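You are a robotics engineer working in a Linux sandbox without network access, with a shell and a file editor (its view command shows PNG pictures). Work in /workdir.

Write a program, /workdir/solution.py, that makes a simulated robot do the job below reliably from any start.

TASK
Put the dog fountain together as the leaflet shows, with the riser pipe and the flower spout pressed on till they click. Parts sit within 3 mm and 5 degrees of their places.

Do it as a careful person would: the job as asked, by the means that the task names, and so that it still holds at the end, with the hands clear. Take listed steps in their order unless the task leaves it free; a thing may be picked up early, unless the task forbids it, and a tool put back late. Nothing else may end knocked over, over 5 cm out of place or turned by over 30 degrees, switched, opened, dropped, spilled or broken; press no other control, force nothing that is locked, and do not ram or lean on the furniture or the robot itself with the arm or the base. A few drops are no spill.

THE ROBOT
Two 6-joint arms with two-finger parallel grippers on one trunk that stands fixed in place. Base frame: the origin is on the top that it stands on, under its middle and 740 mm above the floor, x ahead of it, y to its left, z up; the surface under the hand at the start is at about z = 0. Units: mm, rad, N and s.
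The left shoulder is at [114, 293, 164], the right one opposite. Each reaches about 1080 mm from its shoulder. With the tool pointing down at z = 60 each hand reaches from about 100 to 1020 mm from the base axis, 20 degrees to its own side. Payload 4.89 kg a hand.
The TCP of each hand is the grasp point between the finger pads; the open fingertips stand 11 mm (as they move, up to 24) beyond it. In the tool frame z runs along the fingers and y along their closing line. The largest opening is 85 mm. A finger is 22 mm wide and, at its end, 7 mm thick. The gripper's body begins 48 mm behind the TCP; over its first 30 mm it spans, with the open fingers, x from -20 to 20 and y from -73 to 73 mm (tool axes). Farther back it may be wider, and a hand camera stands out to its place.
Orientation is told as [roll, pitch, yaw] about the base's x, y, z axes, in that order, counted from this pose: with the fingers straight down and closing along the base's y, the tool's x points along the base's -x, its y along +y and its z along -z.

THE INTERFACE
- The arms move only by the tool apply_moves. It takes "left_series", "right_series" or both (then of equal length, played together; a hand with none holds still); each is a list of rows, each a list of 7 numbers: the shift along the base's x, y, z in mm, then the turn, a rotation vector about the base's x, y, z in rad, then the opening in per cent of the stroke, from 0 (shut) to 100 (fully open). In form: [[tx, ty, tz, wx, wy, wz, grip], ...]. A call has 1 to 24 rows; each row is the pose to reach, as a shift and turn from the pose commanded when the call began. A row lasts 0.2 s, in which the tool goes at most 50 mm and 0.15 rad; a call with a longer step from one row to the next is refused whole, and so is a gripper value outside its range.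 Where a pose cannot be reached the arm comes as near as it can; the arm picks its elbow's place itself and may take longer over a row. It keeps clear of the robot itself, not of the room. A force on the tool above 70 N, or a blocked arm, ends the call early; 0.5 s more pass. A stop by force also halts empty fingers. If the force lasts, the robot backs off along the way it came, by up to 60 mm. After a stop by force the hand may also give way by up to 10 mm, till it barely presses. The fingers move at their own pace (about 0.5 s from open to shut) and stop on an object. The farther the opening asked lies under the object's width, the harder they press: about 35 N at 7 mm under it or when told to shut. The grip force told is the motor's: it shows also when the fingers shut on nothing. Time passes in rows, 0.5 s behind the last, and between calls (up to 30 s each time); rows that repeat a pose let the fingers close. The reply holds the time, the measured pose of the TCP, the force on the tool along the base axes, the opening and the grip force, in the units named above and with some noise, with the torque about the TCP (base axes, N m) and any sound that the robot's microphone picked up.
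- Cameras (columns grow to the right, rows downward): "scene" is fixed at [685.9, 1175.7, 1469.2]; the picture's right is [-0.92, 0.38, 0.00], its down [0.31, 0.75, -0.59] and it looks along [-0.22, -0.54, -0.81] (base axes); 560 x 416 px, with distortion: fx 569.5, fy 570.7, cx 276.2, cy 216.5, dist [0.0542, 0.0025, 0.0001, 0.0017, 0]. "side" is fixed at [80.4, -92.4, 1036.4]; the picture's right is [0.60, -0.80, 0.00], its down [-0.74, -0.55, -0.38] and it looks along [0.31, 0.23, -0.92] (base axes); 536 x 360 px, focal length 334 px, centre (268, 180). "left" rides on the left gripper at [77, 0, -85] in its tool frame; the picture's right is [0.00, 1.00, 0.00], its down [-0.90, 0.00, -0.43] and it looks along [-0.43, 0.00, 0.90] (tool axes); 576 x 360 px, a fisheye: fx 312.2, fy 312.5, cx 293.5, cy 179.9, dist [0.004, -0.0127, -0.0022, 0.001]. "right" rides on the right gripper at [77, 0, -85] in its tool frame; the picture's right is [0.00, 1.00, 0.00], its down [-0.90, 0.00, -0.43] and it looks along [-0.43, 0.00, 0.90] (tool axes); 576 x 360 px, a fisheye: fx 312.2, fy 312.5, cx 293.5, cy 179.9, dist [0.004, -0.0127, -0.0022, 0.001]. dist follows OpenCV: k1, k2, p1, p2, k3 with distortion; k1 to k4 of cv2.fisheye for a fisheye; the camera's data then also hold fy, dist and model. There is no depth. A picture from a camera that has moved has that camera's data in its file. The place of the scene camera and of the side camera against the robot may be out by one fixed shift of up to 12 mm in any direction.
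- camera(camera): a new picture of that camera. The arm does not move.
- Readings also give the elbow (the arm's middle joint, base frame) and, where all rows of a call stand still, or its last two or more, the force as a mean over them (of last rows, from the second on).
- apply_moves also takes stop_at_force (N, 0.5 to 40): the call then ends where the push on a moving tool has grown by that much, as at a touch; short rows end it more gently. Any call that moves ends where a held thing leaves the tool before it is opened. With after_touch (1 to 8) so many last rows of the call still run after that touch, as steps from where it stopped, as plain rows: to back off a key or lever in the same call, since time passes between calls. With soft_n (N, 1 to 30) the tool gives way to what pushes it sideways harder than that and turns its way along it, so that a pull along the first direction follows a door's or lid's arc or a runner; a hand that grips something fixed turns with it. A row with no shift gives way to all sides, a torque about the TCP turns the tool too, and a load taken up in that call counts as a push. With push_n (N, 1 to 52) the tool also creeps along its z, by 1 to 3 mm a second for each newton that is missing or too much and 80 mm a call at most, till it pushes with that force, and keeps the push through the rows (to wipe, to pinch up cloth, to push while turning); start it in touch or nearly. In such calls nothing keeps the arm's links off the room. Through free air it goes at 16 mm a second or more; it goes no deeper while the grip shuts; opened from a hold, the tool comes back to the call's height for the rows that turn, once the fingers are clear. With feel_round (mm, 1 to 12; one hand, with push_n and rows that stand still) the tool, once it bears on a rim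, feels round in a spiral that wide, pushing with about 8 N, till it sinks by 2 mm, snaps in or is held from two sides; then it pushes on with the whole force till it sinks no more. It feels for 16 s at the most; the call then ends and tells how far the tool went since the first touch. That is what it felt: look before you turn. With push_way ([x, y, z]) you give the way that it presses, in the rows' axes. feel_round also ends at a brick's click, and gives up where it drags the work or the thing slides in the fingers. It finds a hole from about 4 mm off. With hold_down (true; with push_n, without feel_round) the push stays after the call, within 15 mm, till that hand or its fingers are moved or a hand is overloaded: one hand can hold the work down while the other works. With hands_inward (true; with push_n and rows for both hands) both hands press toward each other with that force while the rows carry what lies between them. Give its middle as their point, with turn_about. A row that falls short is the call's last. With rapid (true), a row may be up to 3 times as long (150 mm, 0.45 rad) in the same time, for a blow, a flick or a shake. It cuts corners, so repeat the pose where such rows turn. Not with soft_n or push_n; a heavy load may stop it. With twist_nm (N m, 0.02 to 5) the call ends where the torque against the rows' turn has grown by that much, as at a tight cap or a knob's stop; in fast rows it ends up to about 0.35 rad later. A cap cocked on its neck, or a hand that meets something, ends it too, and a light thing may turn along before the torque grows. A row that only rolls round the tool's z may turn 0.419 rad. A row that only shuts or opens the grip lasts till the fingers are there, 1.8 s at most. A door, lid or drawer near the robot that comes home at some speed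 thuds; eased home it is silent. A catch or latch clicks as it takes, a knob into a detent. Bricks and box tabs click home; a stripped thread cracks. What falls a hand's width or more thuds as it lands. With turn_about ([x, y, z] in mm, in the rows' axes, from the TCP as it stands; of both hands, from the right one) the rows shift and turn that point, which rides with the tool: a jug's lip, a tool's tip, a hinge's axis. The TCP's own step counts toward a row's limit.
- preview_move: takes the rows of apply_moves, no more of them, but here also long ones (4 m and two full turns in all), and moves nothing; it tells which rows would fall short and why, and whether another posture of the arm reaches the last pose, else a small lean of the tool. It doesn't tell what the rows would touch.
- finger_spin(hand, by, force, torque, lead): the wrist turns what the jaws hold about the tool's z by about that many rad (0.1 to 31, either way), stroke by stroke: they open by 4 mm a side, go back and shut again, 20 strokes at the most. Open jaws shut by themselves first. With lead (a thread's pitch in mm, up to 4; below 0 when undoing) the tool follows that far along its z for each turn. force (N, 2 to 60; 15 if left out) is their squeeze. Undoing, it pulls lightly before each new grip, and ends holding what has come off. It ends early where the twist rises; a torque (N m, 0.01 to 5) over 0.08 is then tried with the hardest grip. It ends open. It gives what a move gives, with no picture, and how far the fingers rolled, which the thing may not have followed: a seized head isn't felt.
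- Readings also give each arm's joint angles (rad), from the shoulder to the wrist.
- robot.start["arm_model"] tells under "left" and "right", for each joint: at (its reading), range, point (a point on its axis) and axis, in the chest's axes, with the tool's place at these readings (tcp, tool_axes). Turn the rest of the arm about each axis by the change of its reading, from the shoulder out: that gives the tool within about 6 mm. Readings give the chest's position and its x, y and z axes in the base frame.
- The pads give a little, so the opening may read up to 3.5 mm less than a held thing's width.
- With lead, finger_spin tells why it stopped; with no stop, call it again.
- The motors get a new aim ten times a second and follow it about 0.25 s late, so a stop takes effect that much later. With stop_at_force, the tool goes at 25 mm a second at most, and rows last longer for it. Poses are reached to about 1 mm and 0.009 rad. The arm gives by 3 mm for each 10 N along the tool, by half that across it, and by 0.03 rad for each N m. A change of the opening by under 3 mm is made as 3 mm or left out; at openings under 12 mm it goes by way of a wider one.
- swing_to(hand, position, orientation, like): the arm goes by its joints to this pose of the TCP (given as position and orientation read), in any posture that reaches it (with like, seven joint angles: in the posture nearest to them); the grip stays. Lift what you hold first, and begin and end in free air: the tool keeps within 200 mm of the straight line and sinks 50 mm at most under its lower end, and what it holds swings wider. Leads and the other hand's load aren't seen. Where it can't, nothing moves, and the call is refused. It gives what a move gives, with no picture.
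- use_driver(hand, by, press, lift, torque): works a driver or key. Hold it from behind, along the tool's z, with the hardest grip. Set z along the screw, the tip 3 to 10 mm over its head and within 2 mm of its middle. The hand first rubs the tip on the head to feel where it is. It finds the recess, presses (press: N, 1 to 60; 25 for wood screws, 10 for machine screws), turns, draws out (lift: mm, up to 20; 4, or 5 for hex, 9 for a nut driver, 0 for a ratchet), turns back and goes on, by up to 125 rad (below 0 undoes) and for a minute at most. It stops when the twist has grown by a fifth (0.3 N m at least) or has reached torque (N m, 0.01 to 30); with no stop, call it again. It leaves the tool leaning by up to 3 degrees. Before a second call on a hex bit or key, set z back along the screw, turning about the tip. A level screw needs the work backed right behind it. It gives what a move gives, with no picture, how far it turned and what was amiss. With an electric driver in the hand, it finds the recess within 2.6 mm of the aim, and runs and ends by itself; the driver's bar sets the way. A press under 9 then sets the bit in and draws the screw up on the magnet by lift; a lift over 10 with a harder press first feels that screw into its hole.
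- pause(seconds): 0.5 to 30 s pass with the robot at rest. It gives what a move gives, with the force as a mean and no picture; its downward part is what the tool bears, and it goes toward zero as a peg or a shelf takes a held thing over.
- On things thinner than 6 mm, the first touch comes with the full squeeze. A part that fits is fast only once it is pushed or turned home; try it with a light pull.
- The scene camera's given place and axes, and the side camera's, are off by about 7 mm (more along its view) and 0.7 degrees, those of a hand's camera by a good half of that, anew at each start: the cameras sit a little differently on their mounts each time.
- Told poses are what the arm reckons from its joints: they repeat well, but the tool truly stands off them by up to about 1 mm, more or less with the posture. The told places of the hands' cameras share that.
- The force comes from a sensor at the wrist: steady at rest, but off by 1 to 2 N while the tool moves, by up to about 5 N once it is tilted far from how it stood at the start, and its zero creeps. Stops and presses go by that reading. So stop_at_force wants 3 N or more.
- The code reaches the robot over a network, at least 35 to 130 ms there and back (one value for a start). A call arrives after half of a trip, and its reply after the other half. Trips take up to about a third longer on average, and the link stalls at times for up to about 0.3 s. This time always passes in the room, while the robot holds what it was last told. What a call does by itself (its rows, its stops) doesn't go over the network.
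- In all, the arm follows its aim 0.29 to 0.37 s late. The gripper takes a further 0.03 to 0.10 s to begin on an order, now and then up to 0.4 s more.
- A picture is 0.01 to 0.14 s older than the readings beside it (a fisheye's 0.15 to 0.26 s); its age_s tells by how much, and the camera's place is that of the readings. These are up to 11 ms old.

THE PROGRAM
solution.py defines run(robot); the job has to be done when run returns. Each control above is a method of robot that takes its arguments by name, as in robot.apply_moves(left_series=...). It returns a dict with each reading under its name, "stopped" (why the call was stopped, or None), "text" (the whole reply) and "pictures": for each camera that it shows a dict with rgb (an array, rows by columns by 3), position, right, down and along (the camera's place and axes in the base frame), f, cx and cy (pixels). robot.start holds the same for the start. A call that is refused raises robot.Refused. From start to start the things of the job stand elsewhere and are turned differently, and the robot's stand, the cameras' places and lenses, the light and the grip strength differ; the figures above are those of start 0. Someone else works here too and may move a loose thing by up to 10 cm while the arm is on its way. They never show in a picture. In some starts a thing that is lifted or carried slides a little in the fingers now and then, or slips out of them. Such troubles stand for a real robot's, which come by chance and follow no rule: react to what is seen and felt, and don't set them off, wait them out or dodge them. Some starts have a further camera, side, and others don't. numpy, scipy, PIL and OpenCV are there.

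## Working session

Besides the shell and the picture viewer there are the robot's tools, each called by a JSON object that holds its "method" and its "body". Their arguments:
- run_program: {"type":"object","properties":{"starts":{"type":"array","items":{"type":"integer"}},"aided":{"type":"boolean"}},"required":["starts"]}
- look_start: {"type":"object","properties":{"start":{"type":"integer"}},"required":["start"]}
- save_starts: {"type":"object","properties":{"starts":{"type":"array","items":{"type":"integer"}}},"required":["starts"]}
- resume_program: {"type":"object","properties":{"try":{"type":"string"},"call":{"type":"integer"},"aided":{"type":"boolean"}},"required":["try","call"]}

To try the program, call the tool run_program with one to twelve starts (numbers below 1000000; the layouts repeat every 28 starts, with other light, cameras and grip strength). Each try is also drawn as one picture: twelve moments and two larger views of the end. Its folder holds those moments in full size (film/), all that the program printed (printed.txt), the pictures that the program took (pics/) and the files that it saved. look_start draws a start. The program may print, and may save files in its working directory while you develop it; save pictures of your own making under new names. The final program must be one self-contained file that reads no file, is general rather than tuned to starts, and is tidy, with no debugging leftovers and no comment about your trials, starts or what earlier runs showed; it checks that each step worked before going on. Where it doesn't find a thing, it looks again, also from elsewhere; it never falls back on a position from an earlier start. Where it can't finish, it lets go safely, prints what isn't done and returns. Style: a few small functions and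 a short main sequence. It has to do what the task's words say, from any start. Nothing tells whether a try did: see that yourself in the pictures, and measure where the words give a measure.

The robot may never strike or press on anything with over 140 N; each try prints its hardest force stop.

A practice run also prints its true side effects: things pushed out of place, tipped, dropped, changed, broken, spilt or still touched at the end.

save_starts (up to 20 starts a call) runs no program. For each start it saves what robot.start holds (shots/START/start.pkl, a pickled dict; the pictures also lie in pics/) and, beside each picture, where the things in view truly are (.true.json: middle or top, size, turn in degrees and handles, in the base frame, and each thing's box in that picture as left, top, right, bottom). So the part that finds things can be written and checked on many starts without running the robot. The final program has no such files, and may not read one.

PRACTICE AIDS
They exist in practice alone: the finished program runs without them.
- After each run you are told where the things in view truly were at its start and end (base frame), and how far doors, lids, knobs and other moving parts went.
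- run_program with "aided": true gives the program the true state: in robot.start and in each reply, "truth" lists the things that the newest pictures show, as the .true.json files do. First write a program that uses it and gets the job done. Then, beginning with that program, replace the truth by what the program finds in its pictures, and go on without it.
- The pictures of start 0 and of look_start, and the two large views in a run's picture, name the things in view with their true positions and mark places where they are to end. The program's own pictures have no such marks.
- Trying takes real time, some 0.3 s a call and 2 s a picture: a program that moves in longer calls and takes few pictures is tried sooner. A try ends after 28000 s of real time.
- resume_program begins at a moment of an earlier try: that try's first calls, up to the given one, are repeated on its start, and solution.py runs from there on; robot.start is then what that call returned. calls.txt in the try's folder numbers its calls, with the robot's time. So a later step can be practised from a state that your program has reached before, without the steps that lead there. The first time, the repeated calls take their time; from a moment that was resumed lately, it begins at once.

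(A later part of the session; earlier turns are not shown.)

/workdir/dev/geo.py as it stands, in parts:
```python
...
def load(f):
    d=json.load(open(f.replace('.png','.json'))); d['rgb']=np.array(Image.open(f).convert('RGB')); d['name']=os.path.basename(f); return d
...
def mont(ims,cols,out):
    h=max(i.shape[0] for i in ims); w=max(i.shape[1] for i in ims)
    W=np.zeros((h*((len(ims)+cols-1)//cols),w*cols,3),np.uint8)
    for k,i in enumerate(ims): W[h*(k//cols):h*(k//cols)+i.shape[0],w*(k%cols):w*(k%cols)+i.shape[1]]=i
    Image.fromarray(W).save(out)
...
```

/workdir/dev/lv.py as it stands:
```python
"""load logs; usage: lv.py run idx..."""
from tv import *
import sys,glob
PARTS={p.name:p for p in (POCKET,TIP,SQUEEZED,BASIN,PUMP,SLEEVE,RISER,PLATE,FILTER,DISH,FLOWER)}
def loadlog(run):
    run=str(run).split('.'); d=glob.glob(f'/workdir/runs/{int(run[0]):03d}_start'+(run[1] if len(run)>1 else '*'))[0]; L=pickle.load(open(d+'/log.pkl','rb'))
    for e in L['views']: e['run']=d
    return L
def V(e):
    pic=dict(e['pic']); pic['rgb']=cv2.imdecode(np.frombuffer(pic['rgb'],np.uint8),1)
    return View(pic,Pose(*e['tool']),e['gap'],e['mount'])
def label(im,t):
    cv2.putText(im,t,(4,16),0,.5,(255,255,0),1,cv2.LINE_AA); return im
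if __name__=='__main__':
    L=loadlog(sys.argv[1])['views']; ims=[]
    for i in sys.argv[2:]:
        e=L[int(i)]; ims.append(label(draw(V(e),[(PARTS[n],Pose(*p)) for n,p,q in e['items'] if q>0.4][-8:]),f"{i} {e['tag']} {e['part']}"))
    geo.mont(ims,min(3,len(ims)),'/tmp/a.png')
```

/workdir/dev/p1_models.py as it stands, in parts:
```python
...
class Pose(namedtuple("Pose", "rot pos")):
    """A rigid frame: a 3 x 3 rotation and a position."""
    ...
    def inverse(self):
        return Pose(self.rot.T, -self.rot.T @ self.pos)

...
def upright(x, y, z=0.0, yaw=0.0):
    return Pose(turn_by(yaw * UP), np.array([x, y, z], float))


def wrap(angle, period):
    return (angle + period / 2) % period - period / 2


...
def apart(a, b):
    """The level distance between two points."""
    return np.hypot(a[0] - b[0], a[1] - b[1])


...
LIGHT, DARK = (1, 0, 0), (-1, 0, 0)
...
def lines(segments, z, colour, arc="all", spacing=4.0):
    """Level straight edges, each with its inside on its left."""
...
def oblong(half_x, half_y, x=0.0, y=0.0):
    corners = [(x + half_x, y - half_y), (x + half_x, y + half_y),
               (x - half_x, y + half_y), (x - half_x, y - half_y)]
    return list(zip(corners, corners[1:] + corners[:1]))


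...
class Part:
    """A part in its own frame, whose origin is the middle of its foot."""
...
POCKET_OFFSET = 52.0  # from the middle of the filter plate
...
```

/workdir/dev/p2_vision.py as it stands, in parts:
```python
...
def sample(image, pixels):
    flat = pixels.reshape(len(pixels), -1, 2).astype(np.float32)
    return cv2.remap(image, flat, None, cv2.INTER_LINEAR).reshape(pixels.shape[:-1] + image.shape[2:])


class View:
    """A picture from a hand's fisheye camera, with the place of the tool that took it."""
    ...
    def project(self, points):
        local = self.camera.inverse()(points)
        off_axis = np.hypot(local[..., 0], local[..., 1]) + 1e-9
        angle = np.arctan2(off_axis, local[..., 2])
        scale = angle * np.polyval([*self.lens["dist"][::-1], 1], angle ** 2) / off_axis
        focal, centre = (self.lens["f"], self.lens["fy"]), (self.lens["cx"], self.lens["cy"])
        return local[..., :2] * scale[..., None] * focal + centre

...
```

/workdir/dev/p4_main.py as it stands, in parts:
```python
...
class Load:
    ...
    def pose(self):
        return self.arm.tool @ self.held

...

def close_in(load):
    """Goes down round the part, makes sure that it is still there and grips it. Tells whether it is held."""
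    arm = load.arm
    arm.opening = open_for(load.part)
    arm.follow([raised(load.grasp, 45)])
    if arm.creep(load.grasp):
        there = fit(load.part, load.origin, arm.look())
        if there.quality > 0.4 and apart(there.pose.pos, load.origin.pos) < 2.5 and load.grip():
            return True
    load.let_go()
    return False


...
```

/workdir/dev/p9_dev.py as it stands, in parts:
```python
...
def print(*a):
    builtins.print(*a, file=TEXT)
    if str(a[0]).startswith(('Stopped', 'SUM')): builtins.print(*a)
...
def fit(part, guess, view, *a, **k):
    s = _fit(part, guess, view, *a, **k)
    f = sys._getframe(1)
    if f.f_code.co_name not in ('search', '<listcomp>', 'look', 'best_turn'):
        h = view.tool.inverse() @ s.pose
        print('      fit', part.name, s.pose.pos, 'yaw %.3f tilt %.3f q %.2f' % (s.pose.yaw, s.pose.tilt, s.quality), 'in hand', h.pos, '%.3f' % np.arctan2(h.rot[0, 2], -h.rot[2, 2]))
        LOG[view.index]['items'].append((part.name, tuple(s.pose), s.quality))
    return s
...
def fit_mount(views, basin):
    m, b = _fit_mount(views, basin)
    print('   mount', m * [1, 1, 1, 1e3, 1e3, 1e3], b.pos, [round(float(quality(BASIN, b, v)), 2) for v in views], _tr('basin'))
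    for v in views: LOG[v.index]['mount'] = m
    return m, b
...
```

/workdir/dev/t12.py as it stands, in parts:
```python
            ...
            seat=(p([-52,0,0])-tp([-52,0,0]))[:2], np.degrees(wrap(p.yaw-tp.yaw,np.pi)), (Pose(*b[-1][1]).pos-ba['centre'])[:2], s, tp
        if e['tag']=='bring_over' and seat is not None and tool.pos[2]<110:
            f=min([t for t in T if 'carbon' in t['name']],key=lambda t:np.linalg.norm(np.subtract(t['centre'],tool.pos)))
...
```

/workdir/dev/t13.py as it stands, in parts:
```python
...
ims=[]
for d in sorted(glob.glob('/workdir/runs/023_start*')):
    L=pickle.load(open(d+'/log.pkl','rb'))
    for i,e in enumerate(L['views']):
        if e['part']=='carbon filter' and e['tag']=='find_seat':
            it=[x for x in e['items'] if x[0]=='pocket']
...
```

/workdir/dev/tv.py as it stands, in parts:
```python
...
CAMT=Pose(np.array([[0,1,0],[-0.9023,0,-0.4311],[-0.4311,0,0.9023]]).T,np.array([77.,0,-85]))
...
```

View /tmp/a.png

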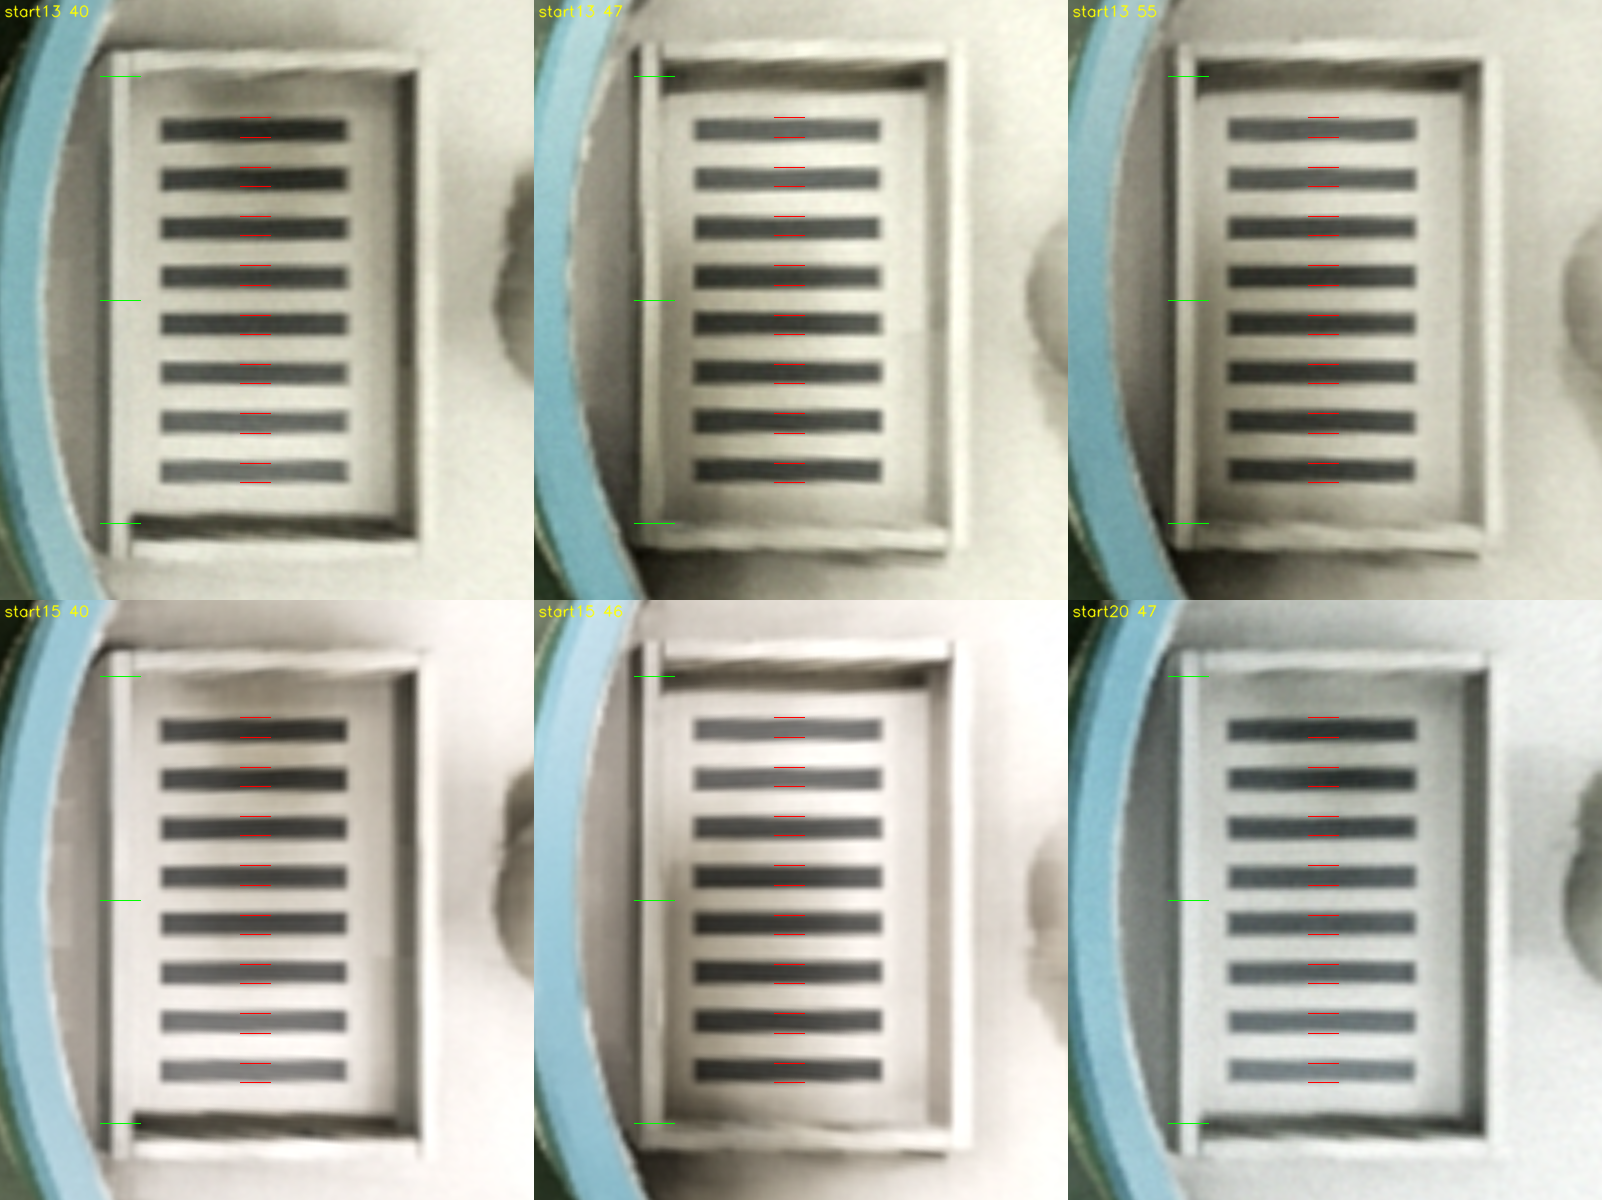

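```bash
cd /workdir/dev; cat > t15.py <<'E'
from lv import *
S=[(n,View(a[0],Pose(*a[1]),a[2],a[3]),Pose(*p),Pose(*tp)) for n,a,p,tp in pickle.load(open('/tmp/pk.pkl','rb'))]
W,H=300,240
ims=[np.full((H,W,3),255,np.uint8) for _ in range(8)]
for im in ims:
    for x in range(-6,7): cv2.line(im,(150+25*x,0),(150+25*x,H),(200,200,200) if x else (255,0,0))
for j,(n,v,p,tp) in enumerate(S):
    r=0 if p.yaw>0 else 1
    t=np.arange(-6,6,0.1)
    for k,(c,o,a) in enumerate((((-52,34),(0,1),(1,0)),((-52,-34),(0,-1),(1,0)),((-73,0),(-1,0),(0,1)),((-31,0),(1,0),(0,1)))):
        s=np.linspace(-14,14,15)
        P=np.array(c)+t[:,None,None]*np.array(o)+s[None,:,None]*np.array(a); P=np.concatenate([P,np.full(P.shape[:2]+(1,),10.)],-1)
        g=sample(v.image,v.project(p(P)))[...,0].mean(1); g/=g.max()
        cv2.polylines(ims[4*r+k],[np.c_[150+25*t,H-(g-.2)*280].astype(np.int32)],False,(int(j*37%200),int(j*91%200),int(j*53%200)),1,cv2.LINE_AA)
        cv2.putText(ims[4*r+k],f'{c} {"+-"[r]}',(4,H-6),0,.5,(0,0,0))
geo.mont(ims,4,'/tmp/a.png')
E
python t15.py
```

```text
(no output)
```

View /tmp/a.png

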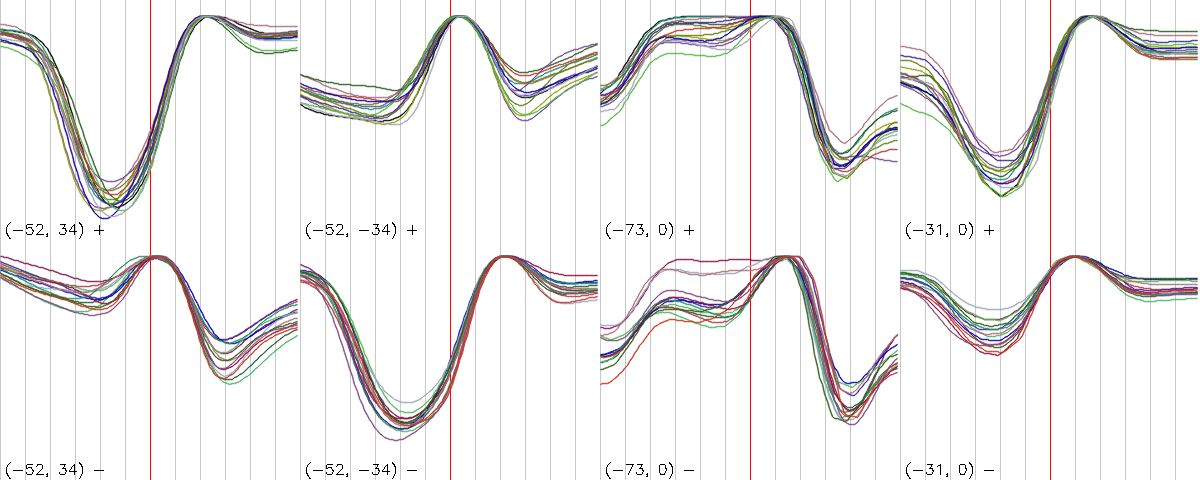

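```bash
cd /workdir/dev; cat > t16.py <<'E'
from lv import *
S=[(n,View(a[0],Pose(*a[1]),a[2],a[3]),Pose(*p),Pose(*tp)) for n,a,p,tp in pickle.load(open('/tmp/pk.pkl','rb'))]
WALLS = Part("pocket's walls", [lines(oblong(20.7, 33.7, -POCKET_OFFSET), 10, DARK, "far")], [], 89, 10, period=2*np.pi)
E=[]
for n,v,p,tp in S:
    f=fit(WALLS,p,v,np.array([0,2,0,0,0,0]),p.rot,(2.5,2))
    E.append(np.r_[(p([-52,0,0])-tp([-52,0,0]))[:2],(f.pose([-52,0,0])-tp([-52,0,0]))[:2],(f.pose.pos-p.pos)[:2],f.quality]); print(n,E[-1].round(2))
print(np.mean(E,0),np.std(E,0))
E
python t16.py | tail -16
cat > t17.py <<'E'
from lv import *
import glob
# forward error at pick-up, just gripped, and over the seat
for d in sorted(glob.glob('/workdir/runs/023_start*')):
    L=pickle.load(open(d+'/log.pkl','rb')); out=''
    for e in L['views']:
        if e['part']!='carbon filter' or e['tag'] not in('pick_up','close_in','bring_over') or not e['items']: continue
        tool=Pose(*e['tool']); it=[x for x in e['items'] if x[0]=='carbon filter']
        if not it: continue
        est=Pose(*it[-1][1]); f=min([t for t in e['truth'] if 'carbon' in t['name']],key=lambda t:np.linalg.norm(np.subtract(t['centre'][:2],est.pos[:2])))
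        r=upright(0,0,0,tool.yaw).inverse()(est.pos-np.array(f['centre'])+[0,0,8.5])
        out+=f" {'|' if e['tag']=='pick_up' else ''}{e['tag'][0]}{e['side'][0]} {r[0]:.1f},{r[1]:.1f},{r[2]:.1f} t{f['tilt']}"
    print(d[-7:],out)
E
python t17.py
```

```text
_start18 [ 0.4  -0.11 -0.3  -0.12 -0.7  -0.    1.  ]
_start19 [-0.85 -1.34 -1.76 -1.34 -0.91  0.01  1.  ]
_start19 [ 0.34  0.53 -0.49  0.51 -0.83 -0.02  1.  ]
_start20 [ 2.08 -0.86  1.44 -0.86 -0.64 -0.    1.  ]
_start20 [ 2.55 -0.26  1.65 -0.27 -0.9  -0.01  0.97]
_start21 [ 1.41 -0.36  0.61 -0.36 -0.8   0.    1.  ]
_start21 [ 1.56 -0.16  0.83 -0.16 -0.73  0.    1.  ]
_start21 [ 1.44  0.4   0.73  0.4  -0.71 -0.    1.  ]
_start21 [ 0.64 -0.05 -0.16 -0.04 -0.8   0.01  0.95]
_start22 [ 1.47 -0.44  0.87 -0.44 -0.59  0.    1.  ]
_start22 [ 1.53 -0.16  0.75 -0.15 -0.78  0.01  0.92]
_start23 [ 1.81  1.02  0.89  1.03 -0.92  0.01  0.92]
_start23 [ 2.52  0.7   1.77  0.66 -0.75 -0.04  0.95]
3_start7 [-1.   -0.4  -1.76 -0.4  -0.76  0.01  1.  ]
3_start7 [ 0.38  0.81 -0.54  0.82 -0.92  0.01  0.95]
[ 1.255 -0.398  0.474 -0.395 -0.781  0.003  0.982] [1.003 0.703 1.008 0.7   0.093 0.013 0.026]
start13  |pl 1.5,-0.4,-0.5 t0 cl 1.2,-0.6,-0.5 t0 bl 1.0,-0.9,-1.7 t1 bl 1.6,-1.3,-2.1 t1 |pl 1.3,-1.2,-0.5 t0 cl 1.4,-1.0,-0.5 t0 bl 1.1,-0.1,-0.8 t0 bl 0.9,0.8,-0.6 t0 |pl 1.1,-0.6,-0.5 t0 cl 1.0,-0.6,-0.5 t0 bl 0.1,0.1,0.1 t0 bl 1.1,1.1,0.1 t0
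start14  |pl -0.5,-1.5,-0.5 t0 |pl 0.7,-0.4,-0.5 t0 cl 0.9,-0.4,-0.5 t0 bl 0.4,-1.3,-0.9 t1 bl -0.1,-1.0,-0.6 t1 |pr 0.5,0.2,-0.5 t0 cr 0.8,0.2,-0.5 t0 br 1.3,1.0,-1.9 t0 br 0.9,0.7,-2.2 t0
start15  |pl -1.3,-0.8,-0.5 t0 cl -1.5,-0.8,-0.5 t0 bl -0.5,1.1,-0.2 t1 bl -1.2,0.6,0.3 t1 |pl -1.1,-0.4,-0.5 t0 cl -1.2,-0.3,-0.5 t0 bl -0.5,-0.8,1.0 t1 bl -0.9,-0.9,0.5 t1
start16  |pl 0.7,-0.9,-0.5 t0 cl 0.6,-0.7,-0.5 t0 bl 0.4,-0.6,-0.8 t0 bl 1.1,-0.8,-0.9 t0 |pl 0.5,-0.6,-0.5 t0 cl 0.6,-0.6,-0.5 t0 bl 0.9,0.7,0.3 t0 bl 0.7,0.5,0.1 t0
start17  |pl 0.7,-1.1,-0.5 t0 cl 0.4,-1.0,-0.5 t0 bl -0.0,-0.2,-0.7 t0 bl -0.0,0.1,-1.4 t1 |pl 0.5,-1.8,-0.5 t0 cl 0.5,-1.7,-0.5 t0 bl 1.0,-0.6,0.9 t0 bl 0.8,-0.0,0.9 t0
start18  |pr 0.5,0.9,-0.5 t0 cr 0.8,1.0,-0.5 t0 br 0.2,0.1,2.1 t0 br 0.1,-0.3,1.4 t0 |pl 0.0,0.1,-0.5 t0 cl 0.2,0.1,-0.5 t0 bl 0.1,0.6,-0.2 t0 bl 0.7,-0.3,-0.8 t0
start19  |pl -1.0,-0.5,-0.5 t0 cl -0.7,-0.5,-0.5 t0 bl -2.3,0.7,0.7 t0 bl -2.1,0.9,1.3 t0 |pl -1.3,-0.6,-0.5 t0 cl -1.4,-0.4,-0.5 t0 bl -0.1,-0.6,0.8 t0 bl -0.5,-1.1,0.5 t0
start20  |pl 0.8,0.5,-0.5 t0 cl 0.8,0.6,-0.5 t0 bl 0.7,-1.1,-0.4 t0 bl 0.4,-0.8,-0.7 t0 |pl 0.8,-0.6,-0.5 t0 cl 0.8,-0.3,-0.5 t0 bl 0.7,1.2,-1.5 t0 bl 0.5,1.4,-1.3 t0
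start21  |pl 0.4,0.5,-0.5 t0 |pl 0.1,-1.0,-0.5 t0 cl 0.4,-0.9,-0.5 t0 bl -0.8,-1.7,0.8 t0 bl -0.5,-2.0,1.0 t0 |pl 0.5,-1.0,-0.5 t0 cl 1.0,-0.8,-0.5 t0 bl -0.4,0.2,-0.1 t0 bl -0.7,0.1,1.1 t0 |pl 0.7,-0.4,-0.5 t0 cl 0.7,-0.7,-0.5 t0 bl -0.1,-0.1,0.9 t0 bl -0.6,-0.1,-0.2 t0
start22  |pl 0.4,-0.1,-0.5 t0 cl 1.2,0.2,-0.5 t0 bl 0.3,-0.9,0.6 t0 bl 0.8,-0.7,1.0 t0 |pl -0.0,-0.5,-0.5 t0 cl 0.0,-0.7,-0.5 t0 bl 1.8,-1.4,-1.8 t0 bl 0.8,-1.4,-2.3 t0
start23  |pr 1.3,1.9,-0.5 t0 cr 1.4,1.8,-0.5 t0 br 0.9,-1.0,0.8 t1 br 1.2,-1.1,0.9 t1 |pl 1.1,0.2,-0.5 t0 cl 1.0,0.0,-0.5 t0 bl 0.7,1.4,-0.0 t0 bl 1.0,1.5,0.0 t0
_start7  |pl -1.1,0.7,-0.5 t0 cl -0.8,1.0,-0.5 t0 bl -1.0,1.4,1.4 t0 bl -1.4,0.6,1.2 t0 |pl -0.6,0.2,-0.5 t0 cl -0.8,0.5,-0.5 t0 bl -0.7,-0.6,0.1 t0 bl -1.0,-1.5,-0.5 t0
```

```bash
cd /workdir/dev; cat > t18.py <<'E'
from lv import *
for s in (13,15,19,7):
    L=loadlog(f'23.{s}')['views']
    R=[]
    for e in L:
        if e['side']!='left': continue
        v=V(e); c=v.tool.inverse()@v.told
        R.append(np.r_[v.tool.yaw,c.pos,Rotation.from_matrix(CAMT.rot.T@c.rot).as_rotvec()*1e3, v.told.pos-v.tool(CAMT.pos)])
    R=np.array(R)
    print(s,L[-4]['mount']*[1,1,1,1e3,1e3,1e3],[e for e in L if e['side']=='left'][-1]['mount']*[1,1,1,1e3,1e3,1e3])
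    for lo,hi in((-2,-1.2),(-.3,.3),(1.2,2)):
        m=(R[:,0]>lo)&(R[:,0]<hi); print('  ',m.sum(),R[m].mean(0).round(2),R[m,1:].std(0).round(2))
E
python t18.py
```

```text
13 [-2.799  0.114 -2.544  3.888 -0.461 -2.631] [ 3.257  2.94   3.347 -8.367  2.02  -4.988]
   12 [ -1.54  76.32   0.7  -84.08   0.33   0.23  -0.06   0.72  -0.66  -0.92] [0.12 0.16 0.14 0.42 0.47 0.44 0.16 0.12 0.14]
   23 [  0.    76.12  -0.44 -84.24   0.39  -0.62  -0.58   0.81  -0.43  -0.85] [0.14 0.21 0.22 0.62 0.57 0.42 0.14 0.19 0.19]
   6 [  1.51  77.29  -0.85 -84.21   1.35   0.28  -0.34   0.85  -0.34  -0.8 ] [0.24 0.14 0.23 0.7  0.77 0.65 0.14 0.18 0.24]
15 [ 0.976  3.22   2.274 -1.956 -5.086  2.891] [ 3.154 -2.8    9.662 -7.958  0.873 -0.565]
   6 [ -1.53  76.81  -0.9  -84.14  -0.34   0.17   0.69  -0.89  -0.23  -0.86] [0.11 0.1  0.08 0.45 0.51 0.58 0.11 0.1  0.08]
   19 [  0.03  77.64  -0.04 -84.07   0.37  -1.12  -0.32  -0.76  -0.06  -0.86] [0.19 0.18 0.21 0.5  0.62 0.74 0.16 0.16 0.15]
   5 [  1.51  77.11   0.88 -84.18   2.26  -0.76   0.04  -0.87  -0.05  -0.81] [0.2  0.12 0.16 0.43 0.67 0.47 0.12 0.27 0.16]
19 [-3.258 -2.21   0.94  -3.69  -3.358 -4.75 ] [-0.937 -3.613 -0.766 -8.94  11.819 -4.619]
   5 [ -1.51  76.75  -0.56 -84.24   1.48  -0.95  -0.94  -0.54  -0.29  -0.76] [0.14 0.16 0.12 0.57 0.69 0.66 0.16 0.17 0.12]
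   20 [  0.01  77.48  -0.21 -84.16   1.81   0.23  -0.75  -0.61  -0.22  -0.78] [0.21 0.16 0.18 0.72 0.71 0.69 0.14 0.16 0.15]
   6 [  1.53  77.02   0.73 -84.11   0.75   0.58   0.04  -0.72   0.02  -0.89] [0.17 0.17 0.16 0.25 0.8  0.66 0.16 0.2  0.16]
7 [ 0.563 -2.432 -0.178 -8.633 -2.533 -2.545] [ 2.952  1.122  0.896 -4.128  0.336 -0.539]
   6 [ -1.53  77.22  -0.59 -84.22   2.3   -0.49  -0.85  -0.59   0.2   -0.78] [0.2  0.14 0.17 0.75 0.53 0.51 0.14 0.22 0.17]
   21 [  0.01  77.42   0.29 -84.14   1.82   1.51  -0.27  -0.55   0.29  -0.78] [0.18 0.14 0.16 0.61 0.49 0.36 0.18 0.14 0.16]
   5 [  1.51  76.69   0.81 -84.16  -0.5    1.12   0.01  -0.8    0.36  -0.84] [0.24 0.12 0.1  0.56 0.32 0.52 0.12 0.22 0.1 ]
```

```bash
cd /workdir/dev; cat > t19.py <<'E'
from lv import *
import glob
from multiprocessing import Pool
WALLS = Part("pocket's walls", [lines(oblong(20.7, 33.7, -POCKET_OFFSET), 10, DARK, "far")], [], 89, 10, period=2*np.pi)
def job(a):
    d,mode=a
    L=pickle.load(open(d+'/log.pkl','rb'))['views']; out=[]
    for side in ('left','right'):
        es=[e for e in L if e['side']==side]
        v0=V(es[0]); nominal=v0.tool.inverse()@v0.told
        def W(e,m):
            v=V(e); v.mount=m
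            if mode: v.told=v.tool@nominal
            return v
        cal=[e for e in es if e['tag']=='calibrate'][-7:]
        b=[t for t in cal[-1]['truth'] if 'basin' in t['name']][0]['centre']
        m,bb=fit_mount([W(e,np.zeros(6)) for e in cal],upright(*b[:2]))
        out.append(('cal '+side,*(bb.pos-b)[:2]))
        for e in es:
            if e['tag'] not in('pick_up','find_seat') : continue
            for n,p,q in e['items'][-1:]:
                if q<.7: continue
                v=W(e,m); p=Pose(*p); f=fit(PARTS[n],p,v,windows=(3,2.5,2,2))
                key={'pocket':'plate',"riser's tip":'riser','carbon filter':'carbon'}.get(n,n)
                t=min([t for t in e['truth'] if key in t['name']],key=lambda t:apart(t['centre'],p.pos))
                err=(f.pose.pos-t['centre'])[:2]
                if n=='pocket':
                    f=fit(WALLS,f.pose,v,np.array([0,2,0,0,0,0]),f.pose.rot,(2.5,2))
                    tp=upright(*t['centre'][:2],45,np.radians(t['yaw']))
                    if abs(wrap(tp.yaw-p.yaw,2*np.pi))>1: tp=tp@upright(0,0,0,np.pi)
                    err=(f.pose([-52,0,0])-tp([-52,0,0]))[:2]; n+=str(np.sign(p.yaw))
                out.append((f"{e['tag']} {n} {side}",*err))
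    return out
if __name__=='__main__':
    ds=sorted(glob.glob('/workdir/runs/023_start*')); res={}
    with Pool(4) as P:
        for mode in (0,1):
            for o in P.map(job,[(d,mode) for d in ds]):
                for k,x,y in o: res.setdefault(k,{0:[],1:[]})[mode].append((x,y))
    for k in sorted(res):
        if len(res[k][0])>3: print(f'{k:36s} n={len(res[k][0]):2d}',*[f'  mean {np.mean(res[k][m],0).round(2)} sd {np.std(res[k][m],0).round(2)}' for m in (0,1)])
E
nproc; time OMP_NUM_THREADS=1 python t19.py
```

```text
2
cal left                             n=12   mean [ 0.27 -0.37] sd [1.11 0.45]   mean [-0.08 -0.21] sd [0.4  0.47]
cal right                            n=12   mean [0.25 0.07] sd [1.04 0.73]   mean [-0.13 -0.16] sd [0.58 0.41]
find_seat basin left                 n=16   mean [-0.03 -0.35] sd [1.14 0.54]   mean [-0.32 -0.15] sd [0.37 0.46]
find_seat foam sleeve right          n=12   mean [0.8  0.29] sd [0.85 0.84]   mean [0.33 0.05] sd [0.36 0.52]
find_seat pocket-1.0 left            n=13   mean [ 0.39 -0.15] sd [0.93 0.65]   mean [0.13 0.07] sd [0.57 0.55]
find_seat pocket1.0 left             n=12   mean [ 0.4  -0.84] sd [1.12 0.48]   mean [-0.06 -0.52] sd [0.56 0.52]
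find_seat pump left                  n=14   mean [ 0.23 -0.63] sd [0.86 0.57]   mean [-0.14 -0.22] sd [0.35 0.43]
find_seat riser's tip left           n=12   mean [ 0.29 -0.36] sd [0.9  0.55]   mean [-0.05  0.05] sd [0.31 0.47]
find_seat riser's tip right          n=24   mean [0.48 0.23] sd [1.1  0.84]   mean [0.12 0.  ] sd [0.64 0.45]
pick_up carbon filter left           n=25   mean [ 0.35 -0.47] sd [0.84 0.55]   mean [-0.01 -0.15] sd [0.41 0.48]
pick_up drinking dish right          n=15   mean [ 0.39 -0.  ] sd [0.93 1.02]   mean [0.08 0.07] sd [0.56 0.41]
pick_up filter plate left            n=12   mean [ 0.95 -0.43] sd [0.84 0.6 ]   mean [ 0.5  -0.14] sd [0.41 0.5 ]
pick_up flower spout right           n=13   mean [-0.11  0.27] sd [0.74 0.8 ]   mean [-0.39  0.13] sd [0.3  0.48]
pick_up foam sleeve left             n=14   mean [ 0.16 -0.17] sd [0.76 0.63]   mean [-0.13  0.2 ] sd [0.45 0.68]
pick_up pump left                    n=16   mean [-0.12  1.69] sd [2.64 6.91]   mean [-0.3   1.78] sd [2.23 6.75]
pick_up riser pipe right             n=12   mean [0.26 0.37] sd [0.92 0.73]   mean [-0.16  0.03] sd [0.41 0.58]
real	0m7.234s
user	0m13.360s
sys	0m0.499s
```

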